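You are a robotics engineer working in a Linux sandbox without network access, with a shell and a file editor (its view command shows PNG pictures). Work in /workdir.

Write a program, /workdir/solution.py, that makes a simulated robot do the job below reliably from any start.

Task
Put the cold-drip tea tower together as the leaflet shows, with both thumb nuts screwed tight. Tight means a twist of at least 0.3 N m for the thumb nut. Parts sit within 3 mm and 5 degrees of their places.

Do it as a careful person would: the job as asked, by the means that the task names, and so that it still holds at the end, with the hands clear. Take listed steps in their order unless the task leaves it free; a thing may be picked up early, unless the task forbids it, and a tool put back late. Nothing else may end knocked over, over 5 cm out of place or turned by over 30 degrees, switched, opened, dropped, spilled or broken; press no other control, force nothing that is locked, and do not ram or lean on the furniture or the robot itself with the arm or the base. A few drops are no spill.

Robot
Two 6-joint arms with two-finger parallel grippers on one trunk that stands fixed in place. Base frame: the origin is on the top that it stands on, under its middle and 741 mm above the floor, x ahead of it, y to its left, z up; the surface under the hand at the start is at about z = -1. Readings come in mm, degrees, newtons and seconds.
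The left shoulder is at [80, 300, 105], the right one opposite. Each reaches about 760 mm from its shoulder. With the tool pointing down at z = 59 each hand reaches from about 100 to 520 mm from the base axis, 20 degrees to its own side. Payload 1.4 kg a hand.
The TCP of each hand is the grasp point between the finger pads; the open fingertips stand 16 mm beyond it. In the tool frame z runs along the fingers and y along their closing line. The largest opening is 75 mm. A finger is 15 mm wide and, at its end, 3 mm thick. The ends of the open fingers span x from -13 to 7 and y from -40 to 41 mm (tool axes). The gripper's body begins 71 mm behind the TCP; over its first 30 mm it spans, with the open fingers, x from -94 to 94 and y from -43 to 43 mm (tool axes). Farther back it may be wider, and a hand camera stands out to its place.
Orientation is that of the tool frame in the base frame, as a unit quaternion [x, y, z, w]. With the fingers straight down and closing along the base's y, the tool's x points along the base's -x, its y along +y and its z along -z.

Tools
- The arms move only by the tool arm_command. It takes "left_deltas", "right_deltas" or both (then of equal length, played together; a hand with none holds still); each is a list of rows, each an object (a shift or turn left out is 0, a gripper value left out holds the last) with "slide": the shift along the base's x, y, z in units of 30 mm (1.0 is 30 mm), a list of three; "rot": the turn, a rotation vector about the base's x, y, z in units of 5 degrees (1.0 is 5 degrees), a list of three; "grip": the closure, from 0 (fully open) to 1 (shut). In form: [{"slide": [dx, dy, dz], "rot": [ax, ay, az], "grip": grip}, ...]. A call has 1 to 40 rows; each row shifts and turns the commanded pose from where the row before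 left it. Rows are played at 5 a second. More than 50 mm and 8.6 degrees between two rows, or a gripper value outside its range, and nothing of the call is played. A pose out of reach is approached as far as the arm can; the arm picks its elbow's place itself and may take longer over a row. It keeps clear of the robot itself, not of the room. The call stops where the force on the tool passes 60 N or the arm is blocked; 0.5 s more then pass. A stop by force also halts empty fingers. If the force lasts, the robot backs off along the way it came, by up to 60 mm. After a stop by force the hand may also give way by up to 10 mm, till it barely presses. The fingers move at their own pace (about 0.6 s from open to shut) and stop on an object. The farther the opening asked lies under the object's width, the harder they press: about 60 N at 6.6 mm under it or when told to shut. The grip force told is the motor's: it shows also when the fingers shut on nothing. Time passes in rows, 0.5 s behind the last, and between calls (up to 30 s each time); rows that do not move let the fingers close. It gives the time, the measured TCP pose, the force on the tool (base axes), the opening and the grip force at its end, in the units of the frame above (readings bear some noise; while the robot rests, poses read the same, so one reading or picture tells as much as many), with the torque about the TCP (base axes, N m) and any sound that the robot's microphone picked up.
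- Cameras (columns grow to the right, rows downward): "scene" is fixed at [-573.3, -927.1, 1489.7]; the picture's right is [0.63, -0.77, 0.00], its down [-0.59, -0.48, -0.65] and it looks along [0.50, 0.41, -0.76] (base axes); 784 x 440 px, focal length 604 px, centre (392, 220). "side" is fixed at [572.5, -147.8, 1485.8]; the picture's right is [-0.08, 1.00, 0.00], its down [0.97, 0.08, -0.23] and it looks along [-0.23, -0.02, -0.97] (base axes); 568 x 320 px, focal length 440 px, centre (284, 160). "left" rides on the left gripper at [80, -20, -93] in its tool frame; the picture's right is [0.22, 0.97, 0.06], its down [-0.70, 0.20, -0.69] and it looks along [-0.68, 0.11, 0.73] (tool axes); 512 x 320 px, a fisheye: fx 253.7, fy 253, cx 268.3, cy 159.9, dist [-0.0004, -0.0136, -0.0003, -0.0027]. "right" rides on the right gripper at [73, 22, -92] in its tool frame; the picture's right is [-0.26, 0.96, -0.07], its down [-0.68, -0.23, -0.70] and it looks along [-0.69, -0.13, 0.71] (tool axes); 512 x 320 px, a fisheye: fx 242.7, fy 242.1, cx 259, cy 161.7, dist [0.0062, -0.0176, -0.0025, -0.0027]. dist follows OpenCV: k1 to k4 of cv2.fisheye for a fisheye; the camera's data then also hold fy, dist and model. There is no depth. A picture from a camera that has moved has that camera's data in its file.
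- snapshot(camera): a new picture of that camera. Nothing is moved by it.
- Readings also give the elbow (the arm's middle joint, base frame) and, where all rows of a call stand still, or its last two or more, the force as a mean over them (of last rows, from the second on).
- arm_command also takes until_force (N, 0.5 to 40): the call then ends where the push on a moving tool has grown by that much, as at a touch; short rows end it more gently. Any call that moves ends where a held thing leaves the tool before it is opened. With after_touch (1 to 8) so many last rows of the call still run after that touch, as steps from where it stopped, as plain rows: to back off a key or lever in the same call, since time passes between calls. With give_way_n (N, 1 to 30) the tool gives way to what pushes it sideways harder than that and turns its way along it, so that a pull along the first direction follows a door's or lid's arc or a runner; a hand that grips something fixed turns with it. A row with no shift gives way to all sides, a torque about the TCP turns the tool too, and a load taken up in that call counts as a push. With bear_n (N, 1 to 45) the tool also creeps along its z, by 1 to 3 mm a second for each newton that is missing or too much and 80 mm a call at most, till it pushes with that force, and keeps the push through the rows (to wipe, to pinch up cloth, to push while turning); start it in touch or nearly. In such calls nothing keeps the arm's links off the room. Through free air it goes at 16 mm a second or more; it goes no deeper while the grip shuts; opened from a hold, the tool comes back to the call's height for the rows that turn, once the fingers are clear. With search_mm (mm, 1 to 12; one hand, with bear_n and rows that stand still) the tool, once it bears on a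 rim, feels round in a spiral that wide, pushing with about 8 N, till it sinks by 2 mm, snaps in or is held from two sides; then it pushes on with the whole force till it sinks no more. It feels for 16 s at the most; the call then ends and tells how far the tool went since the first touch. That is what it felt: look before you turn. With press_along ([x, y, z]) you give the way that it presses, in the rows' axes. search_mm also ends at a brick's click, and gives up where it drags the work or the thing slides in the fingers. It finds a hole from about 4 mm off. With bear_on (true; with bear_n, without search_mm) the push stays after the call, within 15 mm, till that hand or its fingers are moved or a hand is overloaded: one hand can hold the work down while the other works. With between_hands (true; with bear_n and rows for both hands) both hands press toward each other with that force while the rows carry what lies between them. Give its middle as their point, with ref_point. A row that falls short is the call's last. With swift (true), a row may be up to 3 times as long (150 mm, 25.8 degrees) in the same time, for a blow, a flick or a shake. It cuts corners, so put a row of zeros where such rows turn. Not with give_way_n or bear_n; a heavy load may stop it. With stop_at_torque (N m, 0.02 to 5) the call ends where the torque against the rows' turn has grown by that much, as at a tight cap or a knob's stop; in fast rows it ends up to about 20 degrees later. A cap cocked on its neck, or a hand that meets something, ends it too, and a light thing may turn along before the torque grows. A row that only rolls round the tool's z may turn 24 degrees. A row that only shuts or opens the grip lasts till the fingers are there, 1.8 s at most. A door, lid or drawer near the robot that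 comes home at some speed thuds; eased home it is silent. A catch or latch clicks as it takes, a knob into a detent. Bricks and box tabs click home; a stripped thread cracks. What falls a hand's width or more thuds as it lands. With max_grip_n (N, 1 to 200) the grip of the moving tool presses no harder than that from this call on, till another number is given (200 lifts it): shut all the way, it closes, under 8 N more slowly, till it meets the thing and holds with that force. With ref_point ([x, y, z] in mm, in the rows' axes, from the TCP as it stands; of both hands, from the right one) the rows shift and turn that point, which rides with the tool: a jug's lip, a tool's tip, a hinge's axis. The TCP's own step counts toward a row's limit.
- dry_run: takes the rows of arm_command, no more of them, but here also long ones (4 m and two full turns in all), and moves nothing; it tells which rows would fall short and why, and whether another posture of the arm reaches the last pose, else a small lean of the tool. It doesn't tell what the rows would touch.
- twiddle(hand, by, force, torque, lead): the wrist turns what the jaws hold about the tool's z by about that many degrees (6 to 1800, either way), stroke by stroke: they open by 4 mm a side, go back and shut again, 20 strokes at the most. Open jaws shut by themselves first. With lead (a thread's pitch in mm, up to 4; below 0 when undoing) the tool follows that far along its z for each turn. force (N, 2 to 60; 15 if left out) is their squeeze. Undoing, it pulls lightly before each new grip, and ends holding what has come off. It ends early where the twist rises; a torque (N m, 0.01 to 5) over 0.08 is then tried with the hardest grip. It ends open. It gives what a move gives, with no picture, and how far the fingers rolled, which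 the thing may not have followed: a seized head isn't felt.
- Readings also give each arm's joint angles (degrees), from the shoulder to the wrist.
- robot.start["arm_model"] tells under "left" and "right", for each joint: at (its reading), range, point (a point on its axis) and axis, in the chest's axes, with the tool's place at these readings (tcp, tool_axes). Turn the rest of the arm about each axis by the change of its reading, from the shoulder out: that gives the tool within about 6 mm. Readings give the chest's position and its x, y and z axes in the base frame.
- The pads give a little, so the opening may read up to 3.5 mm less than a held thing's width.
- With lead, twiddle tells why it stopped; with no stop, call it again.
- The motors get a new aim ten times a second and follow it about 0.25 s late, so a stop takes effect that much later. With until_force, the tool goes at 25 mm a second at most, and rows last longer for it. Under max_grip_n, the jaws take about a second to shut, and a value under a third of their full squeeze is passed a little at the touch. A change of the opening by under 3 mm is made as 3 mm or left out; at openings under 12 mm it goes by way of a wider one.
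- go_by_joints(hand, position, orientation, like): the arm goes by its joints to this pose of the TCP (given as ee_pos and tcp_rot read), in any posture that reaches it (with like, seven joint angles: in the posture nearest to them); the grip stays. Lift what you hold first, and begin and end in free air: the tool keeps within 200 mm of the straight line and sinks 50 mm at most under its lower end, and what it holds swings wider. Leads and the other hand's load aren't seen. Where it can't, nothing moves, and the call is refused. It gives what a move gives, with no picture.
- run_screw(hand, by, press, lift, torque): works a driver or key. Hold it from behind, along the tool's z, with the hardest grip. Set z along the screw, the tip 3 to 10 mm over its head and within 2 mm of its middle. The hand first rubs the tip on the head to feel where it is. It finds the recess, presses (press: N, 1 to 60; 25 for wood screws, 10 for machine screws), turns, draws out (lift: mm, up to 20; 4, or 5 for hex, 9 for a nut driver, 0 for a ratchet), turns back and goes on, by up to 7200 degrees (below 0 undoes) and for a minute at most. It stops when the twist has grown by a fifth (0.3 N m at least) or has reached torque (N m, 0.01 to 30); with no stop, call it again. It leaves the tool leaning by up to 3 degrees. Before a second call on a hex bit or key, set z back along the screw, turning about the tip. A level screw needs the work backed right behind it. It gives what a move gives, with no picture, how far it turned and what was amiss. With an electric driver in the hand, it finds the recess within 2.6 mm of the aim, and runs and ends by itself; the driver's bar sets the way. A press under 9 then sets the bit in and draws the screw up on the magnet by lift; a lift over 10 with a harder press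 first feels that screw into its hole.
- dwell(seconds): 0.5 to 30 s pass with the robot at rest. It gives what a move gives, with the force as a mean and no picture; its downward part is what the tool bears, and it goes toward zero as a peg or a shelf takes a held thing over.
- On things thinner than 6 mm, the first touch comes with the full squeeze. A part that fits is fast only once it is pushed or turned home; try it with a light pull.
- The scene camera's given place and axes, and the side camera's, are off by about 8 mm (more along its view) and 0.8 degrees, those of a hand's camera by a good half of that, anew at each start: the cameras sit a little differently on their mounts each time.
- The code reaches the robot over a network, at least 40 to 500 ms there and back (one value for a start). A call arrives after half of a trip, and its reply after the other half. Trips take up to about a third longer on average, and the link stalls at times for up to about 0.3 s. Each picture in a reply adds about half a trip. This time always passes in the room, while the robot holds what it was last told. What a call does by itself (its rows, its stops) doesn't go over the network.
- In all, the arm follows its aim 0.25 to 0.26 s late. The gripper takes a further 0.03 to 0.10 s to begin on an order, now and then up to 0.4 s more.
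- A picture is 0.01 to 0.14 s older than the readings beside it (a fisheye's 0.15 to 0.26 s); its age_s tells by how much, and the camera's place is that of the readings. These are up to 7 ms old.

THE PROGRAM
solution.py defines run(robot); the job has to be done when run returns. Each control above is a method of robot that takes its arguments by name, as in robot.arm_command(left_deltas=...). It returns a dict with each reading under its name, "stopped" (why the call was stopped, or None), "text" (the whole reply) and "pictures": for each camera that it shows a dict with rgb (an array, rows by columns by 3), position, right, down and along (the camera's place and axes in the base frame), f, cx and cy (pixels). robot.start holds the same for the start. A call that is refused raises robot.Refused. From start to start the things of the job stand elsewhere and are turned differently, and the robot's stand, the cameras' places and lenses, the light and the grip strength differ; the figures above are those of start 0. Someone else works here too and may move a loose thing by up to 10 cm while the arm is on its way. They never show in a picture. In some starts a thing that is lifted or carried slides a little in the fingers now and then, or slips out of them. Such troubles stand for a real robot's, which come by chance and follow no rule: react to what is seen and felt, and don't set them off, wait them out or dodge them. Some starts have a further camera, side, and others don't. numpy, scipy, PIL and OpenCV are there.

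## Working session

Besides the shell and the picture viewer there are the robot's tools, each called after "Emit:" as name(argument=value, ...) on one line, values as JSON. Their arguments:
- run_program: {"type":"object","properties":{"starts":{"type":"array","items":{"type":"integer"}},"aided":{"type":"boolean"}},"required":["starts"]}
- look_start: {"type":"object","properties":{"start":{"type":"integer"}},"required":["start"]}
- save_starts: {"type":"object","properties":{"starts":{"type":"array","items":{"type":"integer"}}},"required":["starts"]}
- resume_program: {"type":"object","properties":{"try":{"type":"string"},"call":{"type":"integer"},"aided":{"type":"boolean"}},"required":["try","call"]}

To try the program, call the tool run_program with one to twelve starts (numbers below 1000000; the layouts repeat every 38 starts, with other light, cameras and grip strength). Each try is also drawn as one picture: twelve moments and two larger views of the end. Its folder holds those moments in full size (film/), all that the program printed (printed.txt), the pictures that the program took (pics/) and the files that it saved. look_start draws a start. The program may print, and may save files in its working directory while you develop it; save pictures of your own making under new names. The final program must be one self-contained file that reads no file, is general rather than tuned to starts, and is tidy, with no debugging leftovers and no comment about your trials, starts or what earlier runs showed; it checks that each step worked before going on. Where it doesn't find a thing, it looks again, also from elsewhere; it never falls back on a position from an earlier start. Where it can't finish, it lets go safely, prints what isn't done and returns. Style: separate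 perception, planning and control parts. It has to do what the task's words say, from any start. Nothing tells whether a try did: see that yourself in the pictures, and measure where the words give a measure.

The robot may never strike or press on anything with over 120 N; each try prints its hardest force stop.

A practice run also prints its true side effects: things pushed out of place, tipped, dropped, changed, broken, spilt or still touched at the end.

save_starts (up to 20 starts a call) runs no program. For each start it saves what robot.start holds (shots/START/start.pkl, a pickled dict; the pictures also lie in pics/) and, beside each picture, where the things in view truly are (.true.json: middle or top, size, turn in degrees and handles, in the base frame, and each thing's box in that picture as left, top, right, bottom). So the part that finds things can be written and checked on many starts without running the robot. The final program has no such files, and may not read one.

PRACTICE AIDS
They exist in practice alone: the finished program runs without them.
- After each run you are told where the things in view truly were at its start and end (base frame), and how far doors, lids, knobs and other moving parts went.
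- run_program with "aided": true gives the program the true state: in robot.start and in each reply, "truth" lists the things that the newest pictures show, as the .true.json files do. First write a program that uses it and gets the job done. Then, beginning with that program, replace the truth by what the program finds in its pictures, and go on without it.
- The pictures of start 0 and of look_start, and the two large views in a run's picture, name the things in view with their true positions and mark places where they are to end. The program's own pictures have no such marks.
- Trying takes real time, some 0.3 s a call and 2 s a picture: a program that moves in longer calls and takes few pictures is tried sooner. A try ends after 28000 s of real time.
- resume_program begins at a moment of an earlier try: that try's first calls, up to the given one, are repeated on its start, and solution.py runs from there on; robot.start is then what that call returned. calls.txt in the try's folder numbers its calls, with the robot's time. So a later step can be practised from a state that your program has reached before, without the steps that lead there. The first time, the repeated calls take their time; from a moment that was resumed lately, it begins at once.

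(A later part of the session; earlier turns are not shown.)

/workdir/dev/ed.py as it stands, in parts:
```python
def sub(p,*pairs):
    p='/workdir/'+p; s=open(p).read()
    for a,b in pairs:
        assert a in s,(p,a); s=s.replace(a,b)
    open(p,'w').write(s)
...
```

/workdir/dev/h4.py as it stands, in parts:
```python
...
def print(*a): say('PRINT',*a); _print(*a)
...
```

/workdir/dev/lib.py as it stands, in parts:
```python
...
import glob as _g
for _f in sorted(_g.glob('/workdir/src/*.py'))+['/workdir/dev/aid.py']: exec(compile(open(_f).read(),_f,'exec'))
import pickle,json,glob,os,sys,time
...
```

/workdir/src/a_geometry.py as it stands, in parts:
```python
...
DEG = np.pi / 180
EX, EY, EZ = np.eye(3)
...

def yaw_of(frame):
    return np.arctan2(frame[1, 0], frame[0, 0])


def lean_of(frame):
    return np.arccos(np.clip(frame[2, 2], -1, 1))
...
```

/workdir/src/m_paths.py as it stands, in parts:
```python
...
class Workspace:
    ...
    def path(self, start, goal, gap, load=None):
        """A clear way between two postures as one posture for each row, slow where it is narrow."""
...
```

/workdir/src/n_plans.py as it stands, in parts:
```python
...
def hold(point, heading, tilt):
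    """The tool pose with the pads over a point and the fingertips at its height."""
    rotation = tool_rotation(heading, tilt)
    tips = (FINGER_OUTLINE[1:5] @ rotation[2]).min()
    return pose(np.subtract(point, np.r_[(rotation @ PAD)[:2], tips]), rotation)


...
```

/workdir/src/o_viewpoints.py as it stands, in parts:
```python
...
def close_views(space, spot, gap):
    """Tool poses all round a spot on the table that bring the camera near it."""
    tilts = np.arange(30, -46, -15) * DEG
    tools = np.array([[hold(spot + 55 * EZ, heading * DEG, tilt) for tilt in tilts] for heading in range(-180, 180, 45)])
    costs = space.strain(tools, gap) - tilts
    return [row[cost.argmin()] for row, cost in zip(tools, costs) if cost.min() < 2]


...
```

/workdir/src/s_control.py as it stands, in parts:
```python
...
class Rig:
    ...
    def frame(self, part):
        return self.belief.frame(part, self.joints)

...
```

```bash
cd /workdir; cat src/*.py > /tmp/all.py; awk 'length>120{print FILENAME": "FNR": "$0}' src/*.py; python - <<'E'
import ast,re,collections
s=open('/tmp/all.py').read(); t=ast.parse(s); W=collections.Counter(re.findall(r'[A-Za-z_]\w*',s))
N=set()
for n in ast.walk(t):
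    if isinstance(n,(ast.FunctionDef,ast.ClassDef)): N.add(n.name)
    if isinstance(n,ast.Name) and isinstance(n.ctx,ast.Store): N.add(n.id)
    if isinstance(n,ast.Attribute) and isinstance(n.ctx,ast.Store): N.add(n.attr)
print([n for n in N if W[n]<2])
for f in ast.walk(t):
    if isinstance(f,ast.FunctionDef):
        st={n.id for n in ast.walk(f) if isinstance(n,ast.Name) and isinstance(n.ctx,ast.Store)}|{a.arg for a in f.args.args}; ld={n.id for n in ast.walk(f) if isinstance(n,ast.Name) and isinstance(n.ctx,ast.Load)}
        u=st-ld-{'_','self'}
        if u: print(f.name,u)
E
cat src/c_kit.py | sed -n 150,272p; sed -n 1,54p src/d_pictures.py
```

```text
src/o_viewpoints.py: 22:     tools = np.array([[hold(spot + 55 * EZ, heading * DEG, tilt) for tilt in tilts] for heading in range(-180, 180, 45)])
src/s_control.py: 73:             rows += count * [{"slide": (step[:3] / count / 30).tolist(), "rot": (step[3:] / count / (5 * DEG)).tolist()}]
['__exit__', '__enter__', 'yaw_of']
            enter, leave = ray_span(eye, rays, faces + [0, 0, 0, swell])
            hidden |= enter < leave
        for x, y, radius, low, high in self.drums:
            slab = np.array([[0, 0, 1, high + swell], [0, 0, -1, swell - low]])
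            enter, leave = ray_span(eye, rays, slab)
            offset, square = eye[:2] - (x, y), norm(rays[:, :2]) ** 2 + 1e-9
            middle = -(rays[:, :2] @ offset) / square
            half = np.sqrt(np.maximum(middle ** 2 - (offset @ offset - (radius + swell) ** 2) / square, 0))
            hidden |= np.maximum(enter, middle - half) < np.minimum(leave, middle + half)
        return hidden


def ray_span(eye, rays, faces):
    """The shares of each ray at which it enters and leaves a convex body."""
    rate = rays @ faces[:, :3].T + 1e-9
    share = (faces[:, 3] - faces[:, :3] @ eye) / rate
    return np.where(rate < 0, share, 0).max(1).clip(0), np.where(rate > 0, share, 1).min(1).clip(None, 1)


ROD_X, ROD_RADIUS, ROD_TOP, THREAD_START, PITCH = 75.0, 4.0, 238.0, 224.0, 1.25
SLAB_TOP, RECESS_FLOOR, POST_TOP = 22.0, 16.0, 118.0
SHELF_THICKNESS, SLEEVE_LENGTH, BEAKER_FOOT = 12.0, 82.0, 16.0


def base_shape():
    shape = Shape(120, ROD_TOP)
    slab = mirrored(line((104.8, 0), (104.8, 50.8)), arc(9, 0, 90, (95.8, 50.8)),
                    line((95.8, 59.8), (0, 59.8)))
    shape.plate(slab, -0.2, SLAB_TOP - 0.15, MARBLE).mouth(30.2, SLAB_TOP - 0.2)
    shape.blocks += [box_faces((-105, -52, 0), (105, 52, SLAB_TOP)),
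                     box_faces((-97, -60, 0), (97, 60, SLAB_TOP))]
    post = [(12, SLAB_TOP), (9, SLAB_TOP), (9, POST_TOP), (0, POST_TOP)]
    rod = [(ROD_RADIUS, POST_TOP), (ROD_RADIUS, ROD_TOP - 1.5), (2.8, ROD_TOP), (0, ROD_TOP)]
    for centre in ((-ROD_X, 0), (ROD_X, 0)):
        shape.lathe(post, BRASS, (1,), centre).lathe(rod, STEEL, (), centre)
        shape.tube(9, 0, POST_TOP, x=centre[0]).tube(ROD_RADIUS, 0, ROD_TOP, x=centre[0])
    return shape.slab(105, 60, 0, SLAB_TOP)


def shelf_shape():
    top = SHELF_THICKNESS - 0.1
    shape = Shape(93, SHELF_THICKNESS)
    shape.plate(mirrored(line((91.8, 0), (91.8, 6.8)), arc(10, 0, 90, (81.8, 6.8)),
                         line((81.8, 16.8), (34, 16.8)), arc(36.7, 29, 90)), 0, top, WOOD)
    for radius, x in ((4.8, -ROD_X), (16.9, 0), (4.8, ROD_X)):
        shape.mouth(radius, top, 1, (x, 0)).mouth(radius, 0.1, -1, (x, 0))
    shape.blocks += [box_faces((-92, -8, 0), (92, 8, top)), box_faces((-83, -17, 0), (83, 17, top))]
    shape.drums += [(x, y, 10, 0, top) for x in (-81.8, 81.8) for y in (-6.8, 6.8)]
    shape.drums.append((0, 0, 36.7, 0, top))
    for x in (-82, -68, -54, -40, 40, 54, 68, 82):
        shape.tube(17 if abs(x) > 80 else 18, 0, top, x=x)
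    return shape.tube(36.7, 0, top, bore=17)


def beaker_shape(radius, height):
    foot = [(0, 0), (14.4, 0), (15.9, 3), (15.8, BEAKER_FOOT), (0, BEAKER_FOOT)]
    shape = Shape(radius, height).lathe(foot, BRASS, (3,))
    shape.ring(radius - 0.3, BEAKER_FOOT + 2.7).ring(radius - 1.1, height + 0.1)
    shape.tube(radius, 0, BEAKER_FOOT + 3).tube(radius, BEAKER_FOOT, height + 1, bore=radius - 2.5)
    return shape.flank((radius, BEAKER_FOOT + 6), (radius, height - 4), GLASS)


def carafe_shape():
    shape = Shape(28.5, 88).ring(20.2, 88.1).ring(27.9, 1.7, GLASS)
    shape.tube(28.5, 0, 57).tube(24, 57, 64).tube(20.5, 64, 89)
    return shape.flank((28.5, 5), (28.5, 48), GLASS).flank((28, 52), (18.7, 70), GLASS)


def press_shape():
    shape = Shape(20.3, 66).lathe([(0, 0), (19.2, 0), (20.2, 1.2), (20.2, 5.3), (0, 5.3)], STEEL, (3,))
    shape.lathe([(2.5, 5.3), (2.5, 50)], STEEL).tube(20.2, 0, 5.3).tube(2.5, 0, 50).tube(7, 50, 66)
    return shape.lathe([(0, 50), (7, 50), (7, 64.7), (5.5, 66.1), (0, 66.1)], WOOD)


def lid_shape():
    shape = Shape(29, 31).lathe([(0, 0), (23, 0), (25, 7)], WOOD).tube(29, 0, 15).tube(8, 15, 31)
    shape.lathe([(0, 7), (29, 7), (29, 15), (0, 15)], WOOD, (2,))
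    return shape.lathe([(10, 15), (8, 15), (8, 30), (7, 31), (0, 31)], BRASS, (1,))


def sleeve_shape():
    top = SLEEVE_LENGTH
    shape = Shape(9, top).lathe([(0, 0), (9, 0), (9, top), (0, top)], BRASS)
    return shape.mouth(4.5, top).mouth(4.5, 0, -1).tube(9, 0, top)


def nut_shape():
    shape = Shape(14, 23).lathe([(0, 0), (8.9, 0), (8.9, 5)], BRASS, (1,)).tube(14, 0, 23)
    shape.lathe([(0, 5), (13.8, 5), (13.8, 16), (0, 16)], BRASS, (1, 2)).mouth(3.6, 0, -1)
    return shape.lathe([(11.3, 16), (9, 20.3), (4.7, 22.3), (0, 23)], BRASS)


def board_shape():
    outline = mirrored(line((59.8, 0), (59.8, 24.7)), line((59.8, 24.7), (0, 24.7)))
    shape = Shape(65, 28).plate(outline, -0.2, 9.7, WOOD)
    shape.blocks.append(box_faces((-60, -25, 0), (60, 25, 10)))
    return shape.slab(60, 25, 0, 10).slab(55, 5, 0, 28)


SHAPES = {"base": base_shape(), "shelf": shelf_shape(), "board": board_shape(),
          "carafe": carafe_shape(), "short beaker": beaker_shape(25, 66),
          "tall beaker": beaker_shape(29, 94), "press": press_shape(), "lid": lid_shape(),
          "sleeve": sleeve_shape(), "nut": nut_shape()}
# The share of each kind's edges that a picture shows clearly; glass and polished metal show fewer.
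CLARITY = {"base": 0.85, "shelf": 0.87, "board": 0.82, "carafe": 0.62, "short beaker": 0.65,
           "tall beaker": 0.68, "press": 0.75, "lid": 0.72, "sleeve": 0.75, "nut": 0.72}
# Pairs of profile points (radius, z) on which a part can rest when it has fallen over.
SIDES = {"carafe": [(28.5, 0, 28.5, 50)], "sleeve": [(9, 0, 9, 82)], "press": [(20.2, 5.3, 7, 65)],
         "short beaker": [(25.5, 18, 25, 66), (14.4, 0, 25.5, 18)],
         "tall beaker": [(29.5, 18, 29, 94), (14.4, 0, 29.5, 18)],
         "nut": [(13.5, 5, 13.5, 16), (8.9, 0, 13.8, 5), (13.8, 16, 7.5, 23), (7.5, 23, 0, 23)]}


def fallen_poses(kind, scale):
    """The ways a part can lie on the table, with its middle over the origin and its top towards x."""
    for r, z, other_r, other_z in SIDES.get(kind, []):
        frame = pose(rotation=turn_about(EY, np.arctan2(other_z - z, other_r - r)))
        middle, contact = apply(frame, scale * np.array([[0, 0, SHAPES[kind].height / 2], [r, 0, z]]))
        yield shifted(frame, (-middle[0], 0, -contact[2]))


def has_fallen(frame):
    return lean_of(frame) > 30 * DEG


# =============================================================================
# Perception: pictures and their edges
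# =============================================================================

def sample(image, pixels):
    """Bilinear values of an image at pixels (..., 2)."""
    flat = np.asarray(pixels, np.float32).reshape(-1, 2)
    grid = np.r_[flat, np.zeros((256 - len(flat) % 256, 2), np.float32)].reshape(-1, 256, 2)
    values = cv2.remap(image, grid, None, cv2.INTER_LINEAR, borderMode=cv2.BORDER_REPLICATE)
    return values.reshape(grid.size // 2, -1)[:len(flat)].reshape(np.shape(pixels)[:-1] + image.shape[2:])


def blur(image, sigma):
    return cv2.GaussianBlur(image, (0, 0), sigma)


class Lens:
    """The fisheye lens of a hand camera."""

    def __init__(self, picture):
        self.focal = np.array([picture["f"], picture["fy"]])
        self.centre = np.array([picture["cx"], picture["cy"]]) - 0.5
        self.dist = np.array(picture["dist"], float)
        self.size = np.array(picture["rgb"].shape[1::-1])
        self.hand_tints = set()

    @property
    def grey(self):
        """The camera's colour cast, as the grey hand shows it in the best light."""
        return np.median(sorted(self.hand_tints)[-3:], 0)

    def bend(self, angle):
        s, k = np.minimum(angle, 1.3) ** 2, self.dist
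        return angle * (1 + s * (k[0] + s * (k[1] + s * (k[2] + s * k[3]))))

    def project(self, points):
        side = norm(points[..., :2]) + 1e-9
        stretch = self.bend(np.arctan2(side, points[..., 2])) / side
        return self.centre + self.focal * points[..., :2] * stretch[..., None]

    def rays(self, pixels):
        flat = (pixels - self.centre) / self.focal
        angles = np.linspace(0, 1.6, 400)
        angle = np.interp(norm(flat), self.bend(angles), angles)[..., None]
        return np.concatenate([unit(flat) * np.sin(angle), np.cos(angle)], -1)

    def shows(self, pixels, margin=4):
        inside = ((pixels >= margin) & (pixels <= self.size - 1 - margin)).all(-1)
        return inside & (norm((pixels - self.centre) / self.focal) < 1.02 - margin / 250)


class Picture:
```

```bash
cd /workdir; cat > /tmp/e.py <<'E'
import sys; sys.path.insert(0,'/workdir/dev')
from ed import *
sub('src/o_viewpoints.py',('''    tilts = np.arange(30, -46, -15) * DEG
    tools = np.array([[hold(spot + 55 * EZ, heading * DEG, tilt) for tilt in tilts] for heading in range(-180, 180, 45)])
''','''    tilts, headings = np.arange(30, -46, -15) * DEG, np.arange(-180, 180, 45) * DEG
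    tools = np.array([[hold(spot + 55 * EZ, heading, tilt) for tilt in tilts] for heading in headings])
'''))
sub('src/s_control.py',('''            rows += count * [{"slide": (step[:3] / count / 30).tolist(), "rot": (step[3:] / count / (5 * DEG)).tolist()}]
''','''            slide, rot = step[:3] / count / 30, step[3:] / count / (5 * DEG)
            rows += count * [{"slide": slide.tolist(), "rot": rot.tolist()}]
'''))
sub('src/a_geometry.py',('''def yaw_of(frame):
    return np.arctan2(frame[1, 0], frame[0, 0])


''',''))
open('/workdir/dev/aid.py','a').write('\ndef yaw_of(frame): return np.arctan2(frame[1, 0], frame[0, 0])\n')
E
python /tmp/e.py; dev/mk.sh e3; rm -rf tmp/src_029; cp -r src tmp/src_029; df -h /workdir | tail -1; du -sh runs
```

```text
/dev/vda        252G  7.4G   74G  10% /
5.4G	runs
```

Emit:
run_program(starts=[68,75,74,73,95,45,67,77,70,65,66,69], aided=true)

```text
start 68: the program ran to its end; ended at 1716 s after 804 calls; force stops 0; side effects: none; picture: runs/029_start68/film.png
truly, at the start (base frame, mm): marble tower base middle [471.0, 141.0, 115.0], turned 175.0 degrees; glass carafe middle [184.0, -335.0, 41.0], turned -96.0 degrees; walnut shelf middle [188.0, 227.0, 4.0], turned 89.0 degrees; walnut shelf middle [242.0, 534.0, 4.0], turned -173.0 degrees; short glass beaker middle [339.0, -116.0, 30.0], turned -37.0 degrees; tall glass beaker middle [385.0, -48.0, 44.0], turned -106.0 degrees; leaf press middle [386.0, -260.0, 30.0], turned 154.0 degrees; walnut lid middle [247.0, -143.0, 13.0], turned 85.0 degrees; brass sleeve middle [283.0, 419.0, 48.0], turned 33.0 degrees; brass sleeve middle [313.0, 403.0, 48.0], turned -151.0 degrees; thumb nut middle [464.0, 451.0, 9.0], turned 150.0 degrees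; thumb nut middle [442.0, 349.0, 9.0], turned -62.0 degrees; peg board middle [304.0, 413.0, 11.0], turned -83.0 degrees; leaflet middle [612.0, -254.0, 141.0], turned -94.0 degrees; tea leaf carton middle [617.0, 416.0, 67.0], turned -83.0 degrees
truly, at the end (base frame, mm): marble tower base middle [469.0, 150.0, 115.0], turned 168.0 degrees; glass carafe middle [469.0, 149.0, 57.0], turned 93.0 degrees; walnut shelf middle [470.0, 149.0, 212.0], turned 168.0 degrees; walnut shelf middle [470.0, 150.0, 120.0], turned 168.0 degrees; short glass beaker middle [470.0, 149.0, 142.0], turned -109.0 degrees; tall glass beaker middle [470.0, 150.0, 248.0], turned -80.0 degrees; leaf press middle [471.0, 148.0, 162.0], turned 143.0 degrees; walnut lid middle [471.0, 150.0, 303.0], turned 134.0 degrees; brass sleeve middle [542.0, 135.0, 166.0], turned 14.0 degrees; brass sleeve middle [397.0, 164.0, 166.0], turned 111.0 degrees; thumb nut middle [397.0, 165.0, 229.0], turned -32.0 degrees; thumb nut middle [542.0, 135.0, 229.0], turned 115.0 degrees
second thumb nut: the nut is not where it was
The tower is complete.

start 75: the program ran to its end; ended at 1902 s after 990 calls; force stops 0; side effects: none; picture: runs/029_start75/film.png
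truly, at the start (base frame, mm): marble tower base middle [532.0, -186.0, 115.0], turned -2.0 degrees; glass carafe middle [281.0, -290.0, 38.0], turned -54.0 degrees; walnut shelf middle [219.0, 61.0, -2.0], turned -49.0 degrees; walnut shelf middle [436.0, 72.0, -2.0], turned -114.0 degrees; short glass beaker middle [213.0, -205.0, 26.0], turned -80.0 degrees; tall glass beaker middle [474.0, -505.0, 40.0], turned 11.0 degrees; leaf press middle [363.0, -169.0, 26.0], turned -130.0 degrees; walnut lid middle [253.0, -491.0, 8.0], turned -161.0 degrees; brass sleeve middle [334.0, 225.0, 45.0], turned 129.0 degrees; brass sleeve middle [421.0, 227.0, 45.0], turned 161.0 degrees; thumb nut middle [608.0, 41.0, 4.0], turned 42.0 degrees; thumb nut middle [458.0, -64.0, 4.0], turned -76.0 degrees; peg board middle [378.0, 226.0, 6.0], turned -103.0 degrees; tea leaf carton middle [627.0, 275.0, 55.0], turned -78.0 degrees; leaflet middle [718.0, -529.0, 129.0], turned -87.0 degrees; ribbon carton middle [594.0, 686.0, 46.0], turned 92.0 degrees
truly, at the end (base frame, mm): marble tower base middle [479.0, -202.0, 115.0], turned -6.0 degrees; glass carafe middle [479.0, -201.0, 54.0], turned -42.0 degrees; walnut shelf middle [480.0, -202.0, 120.0], turned 174.0 degrees; walnut shelf middle [479.0, -202.0, 216.0], turned 174.0 degrees; short glass beaker middle [480.0, -202.0, 143.0], turned -48.0 degrees; tall glass beaker middle [480.0, -202.0, 255.0], turned 50.0 degrees; leaf press middle [481.0, -202.0, 164.0], turned -61.0 degrees; walnut lid middle [480.0, -202.0, 312.0], turned -47.0 degrees; brass sleeve middle [402.0, -194.0, 168.0], turned 76.0 degrees; brass sleeve middle [555.0, -211.0, 168.0], turned 122.0 degrees; thumb nut middle [555.0, -210.0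, 234.0], turned -74.0 degrees; thumb nut middle [402.0, -194.0, 234.0], turned 161.0 degrees
carafe: the carafe does not go in
The tower is complete.

start 74: the program ran to its end; ended at 1509 s after 787 calls; force stops 0; side effects: none; picture: runs/029_start74/film.png
truly, at the start (base frame, mm): marble tower base middle [452.0, 39.0, 123.0], turned 173.0 degrees; glass carafe middle [174.0, -52.0, 43.0], turned 46.0 degrees; walnut shelf middle [218.0, 168.0, 3.0], turned 103.0 degrees; walnut shelf middle [411.0, 233.0, 3.0], turned -113.0 degrees; short glass beaker middle [289.0, -16.0, 31.0], turned 163.0 degrees; tall glass beaker middle [434.0, -164.0, 46.0], turned 152.0 degrees; leaf press middle [269.0, -480.0, 31.0], turned 77.0 degrees; walnut lid middle [279.0, -228.0, 13.0], turned 103.0 degrees; brass sleeve middle [410.0, 434.0, 50.0], turned 34.0 degrees; brass sleeve middle [439.0, 465.0, 50.0], turned 26.0 degrees; thumb nut middle [520.0, 319.0, 8.0], turned -131.0 degrees; thumb nut middle [623.0, 170.0, 8.0], turned -19.0 degrees; peg board middle [428.0, 442.0, 11.0], turned -70.0 degrees; leaflet middle [639.0, -334.0, 128.0], turned -93.0 degrees; tea leaf carton middle [699.0, 424.0, 58.0], turned -91.0 degrees
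truly, at the end (base frame, mm): marble tower base middle [385.0, 30.0, 123.0], turned 155.0 degrees; glass carafe middle [383.0, 30.0, 60.0], turned -2.0 degrees; walnut shelf middle [384.0, 31.0, 128.0], turned 155.0 degrees; walnut shelf middle [385.0, 31.0, 228.0], turned 155.0 degrees; short glass beaker middle [385.0, 31.0, 152.0], turned 138.0 degrees; tall glass beaker middle [385.0, 30.0, 267.0], turned -166.0 degrees; leaf press middle [386.0, 32.0, 174.0], turned -150.0 degrees; walnut lid middle [384.0, 30.0, 326.0], turned 79.0 degrees; brass sleeve middle [457.0, -3.0, 178.0], turned -70.0 degrees; brass sleeve middle [313.0, 63.0, 178.0], turned -32.0 degrees; thumb nut middle [312.0, 63.0, 246.0], turned 168.0 degrees; thumb nut middle [457.0, -3.0, 246.0], turned 179.0 degrees
lower shelf: a move is out of the left arm's reach
The tower is complete.

start 73: the program ran to its end; ended at 1500 s after 840 calls; force stops 0; side effects: none; picture: runs/029_start73/film.png
truly, at the start (base frame, mm): marble tower base middle [455.0, 100.0, 123.0], turned -180.0 degrees; glass carafe middle [255.0, 79.0, 44.0], turned -148.0 degrees; walnut shelf middle [201.0, 215.0, 3.0], turned 78.0 degrees; walnut shelf middle [420.0, 345.0, 3.0], turned -124.0 degrees; short glass beaker middle [312.0, -82.0, 32.0], turned 70.0 degrees; tall glass beaker middle [458.0, -233.0, 47.0], turned -3.0 degrees; leaf press middle [416.0, -55.0, 32.0], turned 10.0 degrees; walnut lid middle [314.0, -176.0, 13.0], turned -176.0 degrees; brass sleeve middle [259.0, 491.0, 51.0], turned -177.0 degrees; brass sleeve middle [338.0, 545.0, 51.0], turned -178.0 degrees; thumb nut middle [440.0, 495.0, 9.0], turned -17.0 degrees; thumb nut middle [257.0,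 381.0, 9.0], turned -162.0 degrees; leaflet middle [638.0, -210.0, 131.0], turned -85.0 degrees; peg board middle [302.0, 521.0, 11.0], turned -72.0 degrees; tea leaf carton middle [640.0, 535.0, 63.0], turned -88.0 degrees
truly, at the end (base frame, mm): marble tower base middle [454.0, 101.0, 123.0], turned -180.0 degrees; glass carafe middle [454.0, 102.0, 61.0], turned 158.0 degrees; walnut shelf middle [455.0, 101.0, 229.0], turned 0.0 degrees; walnut shelf middle [455.0, 101.0, 129.0], turned -180.0 degrees; short glass beaker middle [456.0, 101.0, 153.0], turned 55.0 degrees; tall glass beaker middle [455.0, 101.0, 268.0], turned 20.0 degrees; leaf press middle [456.0, 100.0, 174.0], turned -50.0 degrees; walnut lid middle [455.0, 101.0, 327.0], turned -146.0 degrees; brass sleeve middle [375.0, 101.0, 179.0], turned 68.0 degrees; brass sleeve middle [535.0, 101.0, 179.0], turned 75.0 degrees; thumb nut middle [534.0, 102.0, 247.0], turned 99.0 degrees; thumb nut middle [375.0, 101.0, 247.0], turned -123.0 degrees; peg board middle [301.0, 520.0, 11.0], turned -73.0 degrees
first thumb nut: the nut is not where it was
The tower is complete.

start 95: the program ran to its end; ended at 1059 s after 381 calls; force stops 0; side effects: none; picture: runs/029_start95/film.png
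truly, at the start (base frame, mm): marble tower base middle [517.0, 13.0, 125.0], turned -163.0 degrees; glass carafe middle [207.0, 31.0, 45.0], turned 28.0 degrees; walnut shelf middle [219.0, 214.0, 4.0], turned -5.0 degrees; walnut shelf middle [423.0, 214.0, 4.0], turned -112.0 degrees; short glass beaker middle [344.0, -459.0, 33.0], turned -136.0 degrees; tall glass beaker middle [261.0, -69.0, 48.0], turned 27.0 degrees; leaf press middle [275.0, -439.0, 33.0], turned 150.0 degrees; walnut lid middle [375.0, -288.0, 14.0], turned -114.0 degrees; brass sleeve middle [305.0, 401.0, 52.0], turned -24.0 degrees; brass sleeve middle [402.0, 403.0, 52.0], turned -102.0 degrees; thumb nut middle [537.0, 343.0, 10.0], turned -136.0 degrees; thumb nut middle [291.0, 47.0, 10.0], turned -70.0 degrees; peg board middle [350.0, 399.0, 13.0], turned -76.0 degrees; leaflet middle [563.0, -415.0, 131.0], turned -98.0 degrees; tea leaf carton middle [694.0, 412.0, 62.0], turned -98.0 degrees
truly, at the end (base frame, mm): marble tower base middle [490.0, 23.0, 125.0], turned -166.0 degrees; glass carafe middle [490.0, 24.0, 62.0], turned 72.0 degrees; walnut shelf middle [219.0, 214.0, 4.0], turned -5.0 degrees; walnut shelf middle [489.0, 23.0, 130.0], turned -166.0 degrees; short glass beaker middle [490.0, 23.0, 155.0], turned -70.0 degrees; tall glass beaker middle [261.0, -69.0, 48.0], turned 27.0 degrees; leaf press middle [491.0, 24.0, 176.0], turned -62.0 degrees; walnut lid middle [375.0, -288.0, 14.0], turned -114.0 degrees; brass sleeve middle [305.0, 401.0, 52.0], turned -24.0 degrees; brass sleeve middle [402.0, 403.0, 52.0], turned -102.0 degrees; thumb nut middle [537.0, 343.0, 10.0], turned -136.0 degrees; thumb nut middle [291.0, 47.0, 10.0], turned -70.0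 degrees
lower shelf: the shelf cannot be put in place as it is held
lower shelf: the shelf cannot be put in place as it is held
lower shelf: the shelf cannot be put in place as it is held
lower shelf: the shelf cannot be put in place as it is held
lower shelf: the shelf cannot be put in place as it is held
lower shelf: the shelf cannot be put in place as it is held
first sleeve: the sleeve is not where it was
first sleeve: the sleeve is not where it was
first sleeve: the first sleeve cannot be brought within reach
first sleeve: the first sleeve cannot be brought within reach
first sleeve: the first sleeve cannot be brought within reach
first sleeve: the first sleeve cannot be brought within reach
first sleeve: the first sleeve cannot be brought within reach
Giving up: the first sleeve cannot be brought within reach
Not done: first sleeve, second sleeve, upper shelf, first thumb nut, second thumb nut, tall beaker, lid

start 45: the program ran to its end; ended at 1701 s after 884 calls; force stops 0; side effects: none; picture: runs/029_start45/film.png
truly, at the start (base frame, mm): marble tower base middle [287.0, -106.0, 104.0], turned 22.0 degrees; glass carafe middle [383.0, -620.0, 33.0], turned -73.0 degrees; walnut shelf middle [155.0, 104.0, -4.0], turned -106.0 degrees; walnut shelf middle [338.0, 87.0, -4.0], turned -82.0 degrees; short glass beaker middle [469.0, -222.0, 22.0], turned 125.0 degrees; tall glass beaker middle [231.0, -321.0, 35.0], turned -9.0 degrees; leaf press middle [371.0, -370.0, 22.0], turned -53.0 degrees; walnut lid middle [459.0, -495.0, 5.0], turned -115.0 degrees; brass sleeve middle [215.0, 291.0, 39.0], turned 163.0 degrees; brass sleeve middle [298.0, 270.0, 39.0], turned -128.0 degrees; thumb nut middle [479.0, -142.0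, 2.0], turned -169.0 degrees; thumb nut middle [531.0, -167.0, 2.0], turned 32.0 degrees; peg board middle [256.0, 283.0, 4.0], turned -104.0 degrees; tea leaf carton middle [627.0, 276.0, 58.0], turned -95.0 degrees; leaflet middle [626.0, -419.0, 125.0], turned -86.0 degrees; ribbon carton middle [640.0, 657.0, 43.0], turned -89.0 degrees
truly, at the end (base frame, mm): marble tower base middle [282.0, -129.0, 104.0], turned 8.0 degrees; glass carafe middle [282.0, -128.0, 48.0], turned -34.0 degrees; walnut shelf middle [281.0, -128.0, 109.0], turned -172.0 degrees; walnut shelf middle [282.0, -128.0, 199.0], turned -172.0 degrees; short glass beaker middle [281.0, -127.0, 131.0], turned -144.0 degrees; tall glass beaker middle [283.0, -128.0, 234.0], turned -16.0 degrees; leaf press middle [282.0, -126.0, 150.0], turned -7.0 degrees; walnut lid middle [282.0, -128.0, 287.0], turned -78.0 degrees; brass sleeve middle [353.0, -119.0, 154.0], turned 125.0 degrees; brass sleeve middle [211.0, -138.0, 154.0], turned 88.0 degrees; thumb nut middle [211.0, -139.0, 215.0], turned 132.0 degrees; thumb nut middle [353.0, -118.0, 215.0], turned 91.0 degrees
carafe: the carafe is not where it was
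second sleeve: the sleeve sticks above its seat
The tower is complete.

start 67: the program ran to its end; ended at 1641 s after 861 calls; force stops 0; side effects: none; picture: runs/029_start67/film.png
truly, at the start (base frame, mm): marble tower base middle [510.0, -95.0, 102.0], turned 155.0 degrees; glass carafe middle [435.0, -578.0, 32.0], turned -86.0 degrees; walnut shelf middle [257.0, -6.0, -3.0], turned 3.0 degrees; walnut shelf middle [283.0, -144.0, -3.0], turned -11.0 degrees; short glass beaker middle [347.0, -480.0, 22.0], turned -152.0 degrees; tall glass beaker middle [359.0, -277.0, 35.0], turned -1.0 degrees; leaf press middle [154.0, -422.0, 22.0], turned -1.0 degrees; walnut lid middle [223.0, -349.0, 6.0], turned -154.0 degrees; brass sleeve middle [324.0, 206.0, 39.0], turned -170.0 degrees; brass sleeve middle [370.0, 245.0, 39.0], turned 81.0 degrees; thumb nut middle [165.0, 184.0, 2.0], turned 137.0 degrees; thumb nut middle [263.0, 235.0, 2.0], turned -27.0 degrees; peg board middle [361.0, 233.0, 4.0], turned -66.0 degrees; tea leaf carton middle [600.0, 260.0, 60.0], turned -91.0 degrees; leaflet middle [632.0, -483.0, 134.0], turned -83.0 degrees; ribbon carton middle [600.0, 644.0, 42.0], turned -86.0 degrees
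truly, at the end (base frame, mm): marble tower base middle [502.0, -74.0, 102.0], turned 151.0 degrees; glass carafe middle [501.0, -75.0, 47.0], turned -33.0 degrees; walnut shelf middle [502.0, -73.0, 193.0], turned -29.0 degrees; walnut shelf middle [503.0, -74.0, 106.0], turned -29.0 degrees; short glass beaker middle [502.0, -74.0, 128.0], turned -99.0 degrees; tall glass beaker middle [502.0, -74.0, 228.0], turned 59.0 degrees; leaf press middle [503.0, -75.0, 146.0], turned 148.0 degrees; walnut lid middle [502.0, -74.0, 279.0], turned -56.0 degrees; brass sleeve middle [562.0, -108.0, 150.0], turned 150.0 degrees; brass sleeve middle [441.0, -39.0, 150.0], turned 39.0 degrees; thumb nut middle [563.0, -108.0, 210.0], turned 163.0 degrees; thumb nut middle [442.0, -40.0, 210.0], turned 54.0 degrees
leaf press: the press is not where it was
The tower is complete.

start 77: the program ran to its end; ended at 1359 s after 666 calls; force stops 0; side effects: none; picture: runs/029_start77/film.png
truly, at the start (base frame, mm): marble tower base middle [262.0, -67.0, 115.0], turned -21.0 degrees; glass carafe middle [403.0, -258.0, 39.0], turned -67.0 degrees; walnut shelf middle [220.0, 162.0, 1.0], turned 36.0 degrees; walnut shelf middle [365.0, 197.0, 1.0], turned -88.0 degrees; short glass beaker middle [468.0, -138.0, 28.0], turned 105.0 degrees; tall glass beaker middle [149.0, -235.0, 42.0], turned -99.0 degrees; leaf press middle [301.0, -315.0, 28.0], turned -162.0 degrees; walnut lid middle [382.0, -470.0, 10.0], turned 74.0 degrees; brass sleeve middle [299.0, 314.0, 46.0], turned 60.0 degrees; brass sleeve middle [355.0, 328.0, 46.0], turned -54.0 degrees; thumb nut middle [468.0, 120.0, 6.0], turned 4.0 degrees; thumb nut middle [286.0,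 57.0, 6.0], turned 111.0 degrees; peg board middle [337.0, 333.0, 9.0], turned -79.0 degrees; leaflet middle [645.0, -344.0, 128.0], turned -93.0 degrees; tea leaf carton middle [623.0, 415.0, 61.0], turned -91.0 degrees
truly, at the end (base frame, mm): marble tower base middle [277.0, -81.0, 115.0], turned -23.0 degrees; glass carafe middle [278.0, -80.0, 55.0], turned -22.0 degrees; walnut shelf middle [278.0, -81.0, 120.0], turned -23.0 degrees; walnut shelf middle [277.0, -81.0, 214.0], turned 157.0 degrees; short glass beaker middle [278.0, -80.0, 143.0], turned 126.0 degrees; tall glass beaker middle [278.0, -81.0, 252.0], turned -84.0 degrees; leaf press middle [278.0, -79.0, 163.0], turned -141.0 degrees; walnut lid middle [277.0, -80.0, 308.0], turned 126.0 degrees; brass sleeve middle [347.0, -112.0, 167.0], turned 34.0 degrees; brass sleeve middle [208.0, -52.0, 167.0], turned 174.0 degrees; thumb nut middle [208.0, -51.0, 232.0], turned -38.0 degrees; thumb nut middle [347.0, -111.0, 232.0], turned 179.0 degrees
The tower is complete.

start 70: the program ran to its end; ended at 1401 s after 749 calls; force stops 0; side effects: none; picture: runs/029_start70/film.png
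truly, at the start (base frame, mm): marble tower base middle [228.0, 88.0, 117.0], turned -140.0 degrees; glass carafe middle [342.0, -294.0, 38.0], turned 88.0 degrees; walnut shelf middle [264.0, 294.0, -3.0], turned -42.0 degrees; walnut shelf middle [524.0, 122.0, -3.0], turned 152.0 degrees; short glass beaker middle [299.0, -416.0, 26.0], turned 36.0 degrees; tall glass beaker middle [527.0, -24.0, 41.0], turned -20.0 degrees; leaf press middle [325.0, -143.0, 26.0], turned -152.0 degrees; walnut lid middle [153.0, -191.0, 7.0], turned 110.0 degrees; brass sleeve middle [424.0, 379.0, 45.0], turned -135.0 degrees; brass sleeve middle [497.0, 362.0, 45.0], turned 82.0 degrees; thumb nut middle [331.0, 587.0, 3.0], turned -57.0 degrees; thumb nut middle [375.0, 87.0, 3.0], turned 178.0 degrees; peg board middle [442.0, 374.0, 6.0], turned -90.0 degrees; leaflet middle [597.0, -340.0, 124.0], turned -95.0 degrees; tea leaf carton middle [681.0, 484.0, 51.0], turned -94.0 degrees
truly, at the end (base frame, mm): marble tower base middle [227.0, 88.0, 117.0], turned -140.0 degrees; glass carafe middle [227.0, 87.0, 55.0], turned -120.0 degrees; walnut shelf middle [228.0, 89.0, 222.0], turned 40.0 degrees; walnut shelf middle [227.0, 88.0, 122.0], turned 40.0 degrees; short glass beaker middle [227.0, 89.0, 147.0], turned -127.0 degrees; tall glass beaker middle [228.0, 90.0, 261.0], turned 65.0 degrees; leaf press middle [227.0, 88.0, 168.0], turned -106.0 degrees; walnut lid middle [228.0, 89.0, 320.0], turned 14.0 degrees; brass sleeve middle [167.0, 38.0, 172.0], turned 144.0 degrees; brass sleeve middle [288.0, 140.0, 172.0], turned 31.0 degrees; thumb nut middle [166.0, 37.0, 240.0], turned -141.0 degrees; thumb nut middle [288.0, 139.0, 240.0], turned -175.0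 degrees
The tower is complete.

start 65: the program ran to its end; ended at 1431 s after 663 calls; force stops 0; side effects: none; picture: runs/029_start65/film.png
truly, at the start (base frame, mm): marble tower base middle [394.0, -118.0, 109.0], turned 158.0 degrees; glass carafe middle [244.0, -545.0, 36.0], turned -139.0 degrees; walnut shelf middle [186.0, 130.0, -2.0], turned -31.0 degrees; walnut shelf middle [447.0, 284.0, -2.0], turned 167.0 degrees; short glass beaker middle [373.0, -234.0, 25.0], turned -5.0 degrees; tall glass beaker middle [302.0, -392.0, 38.0], turned -85.0 degrees; leaf press middle [209.0, -381.0, 25.0], turned 5.0 degrees; walnut lid middle [390.0, -416.0, 7.0], turned -134.0 degrees; brass sleeve middle [459.0, 193.0, 42.0], turned 25.0 degrees; brass sleeve middle [518.0, 120.0, 42.0], turned 141.0 degrees; thumb nut middle [236.0, -54.0, 3.0], turned 89.0 degrees; thumb nut middle [527.0, -33.0, 3.0], turned 51.0 degrees; peg board middle [484.0, 155.0, 6.0], turned -133.0 degrees; leaflet middle [587.0, -492.0, 115.0], turned -102.0 degrees; tea leaf carton middle [675.0, 221.0, 61.0], turned -90.0 degrees
truly, at the end (base frame, mm): marble tower base middle [394.0, -118.0, 109.0], turned 158.0 degrees; glass carafe middle [395.0, -119.0, 51.0], turned -25.0 degrees; walnut shelf middle [394.0, -118.0, 114.0], turned -22.0 degrees; walnut shelf middle [394.0, -118.0, 207.0], turned 158.0 degrees; short glass beaker middle [394.0, -118.0, 137.0], turned 25.0 degrees; tall glass beaker middle [395.0, -118.0, 244.0], turned -73.0 degrees; leaf press middle [396.0, -118.0, 157.0], turned 20.0 degrees; walnut lid middle [395.0, -117.0, 299.0], turned -119.0 degrees; brass sleeve middle [463.0, -146.0, 161.0], turned 0.0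 degrees; brass sleeve middle [326.0, -91.0, 161.0], turned 89.0 degrees; thumb nut middle [463.0, -146.0, 224.0], turned -126.0 degrees; thumb nut middle [326.0, -90.0, 224.0], turned 172.0 degrees
The tower is complete.

start 66: the program ran to its end; ended at 1406 s after 667 calls; force stops 0; side effects: none; picture: runs/029_start66/film.png
truly, at the start (base frame, mm): marble tower base middle [286.0, -158.0, 116.0], turned 140.0 degrees; glass carafe middle [194.0, -461.0, 42.0], turned 178.0 degrees; walnut shelf middle [181.0, 77.0, 5.0], turned 66.0 degrees; walnut shelf middle [341.0, 38.0, 5.0], turned 79.0 degrees; short glass beaker middle [166.0, -354.0, 31.0], turned -62.0 degrees; tall glass beaker middle [443.0, -311.0, 45.0], turned -170.0 degrees; leaf press middle [289.0, -404.0, 31.0], turned -117.0 degrees; walnut lid middle [387.0, -473.0, 14.0], turned -166.0 degrees; brass sleeve middle [378.0, 315.0, 49.0], turned 101.0 degrees; brass sleeve middle [418.0, 317.0, 49.0], turned -104.0 degrees; thumb nut middle [439.0, -150.0, 10.0], turned 136.0 degrees; thumb nut middle [474.0, 155.0, 10.0], turned -66.0 degrees; peg board middle [384.0, 330.0, 13.0], turned -85.0 degrees; tea leaf carton middle [636.0, 322.0, 63.0], turned -85.0 degrees; leaflet middle [677.0, -375.0, 128.0], turned -89.0 degrees
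truly, at the end (base frame, mm): marble tower base middle [289.0, -157.0, 116.0], turned 134.0 degrees; glass carafe middle [290.0, -157.0, 58.0], turned -70.0 degrees; walnut shelf middle [289.0, -157.0, 121.0], turned -46.0 degrees; walnut shelf middle [290.0, -158.0, 214.0], turned -46.0 degrees; short glass beaker middle [290.0, -157.0, 144.0], turned 42.0 degrees; tall glass beaker middle [290.0, -158.0, 250.0], turned -164.0 degrees; leaf press middle [291.0, -157.0, 164.0], turned -13.0 degrees; walnut lid middle [289.0, -158.0, 305.0], turned -91.0 degrees; brass sleeve middle [341.0, -210.0, 167.0], turned 75.0 degrees; brass sleeve middle [238.0, -104.0, 167.0], turned -153.0 degrees; thumb nut middle [341.0, -211.0, 231.0], turned 59.0 degrees; thumb nut middle [238.0, -104.0, 231.0], turned 50.0 degrees
The tower is complete.

start 69: the program ran to its end; ended at 1575 s after 684 calls; force stops 0; side effects: none; picture: runs/029_start69/film.png
truly, at the start (base frame, mm): marble tower base middle [287.0, -32.0, 106.0], turned -89.0 degrees; glass carafe middle [208.0, -215.0, 37.0], turned -1.0 degrees; walnut shelf middle [68.0, 159.0, 1.0], turned 22.0 degrees; walnut shelf middle [492.0, 47.0, 1.0], turned 30.0 degrees; short glass beaker middle [260.0, -437.0, 26.0], turned -53.0 degrees; tall glass beaker middle [354.0, -395.0, 39.0], turned -89.0 degrees; leaf press middle [440.0, -364.0, 26.0], turned 174.0 degrees; walnut lid middle [229.0, -298.0, 10.0], turned 162.0 degrees; brass sleeve middle [237.0, 366.0, 43.0], turned -156.0 degrees; brass sleeve middle [248.0, 321.0, 43.0], turned -165.0 degrees; thumb nut middle [426.0, -99.0, 6.0], turned -5.0 degrees; thumb nut middle [479.0, 329.0, 6.0], turned 126.0 degrees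; peg board middle [243.0, 342.0, 8.0], turned -134.0 degrees; tea leaf carton middle [635.0, 367.0, 62.0], turned -89.0 degrees; leaflet middle [637.0, -456.0, 126.0], turned -90.0 degrees
truly, at the end (base frame, mm): marble tower base middle [292.0, -31.0, 106.0], turned -95.0 degrees; glass carafe middle [291.0, -32.0, 52.0], turned -81.0 degrees; walnut shelf middle [292.0, -31.0, 199.0], turned -96.0 degrees; walnut shelf middle [291.0, -31.0, 111.0], turned 85.0 degrees; short glass beaker middle [292.0, -31.0, 132.0], turned -80.0 degrees; tall glass beaker middle [292.0, -31.0, 233.0], turned -56.0 degrees; leaf press middle [292.0, -31.0, 151.0], turned -116.0 degrees; walnut lid middle [292.0, -31.0, 285.0], turned -174.0 degrees; brass sleeve middle [298.0, 38.0, 155.0], turned 84.0 degrees; brass sleeve middle [285.0, -101.0, 155.0], turned 74.0 degrees; thumb nut middle [285.0, -101.0, 215.0], turned -73.0 degrees; thumb nut middle [298.0, 38.0, 215.0], turned 50.0 degrees
The tower is complete.
```

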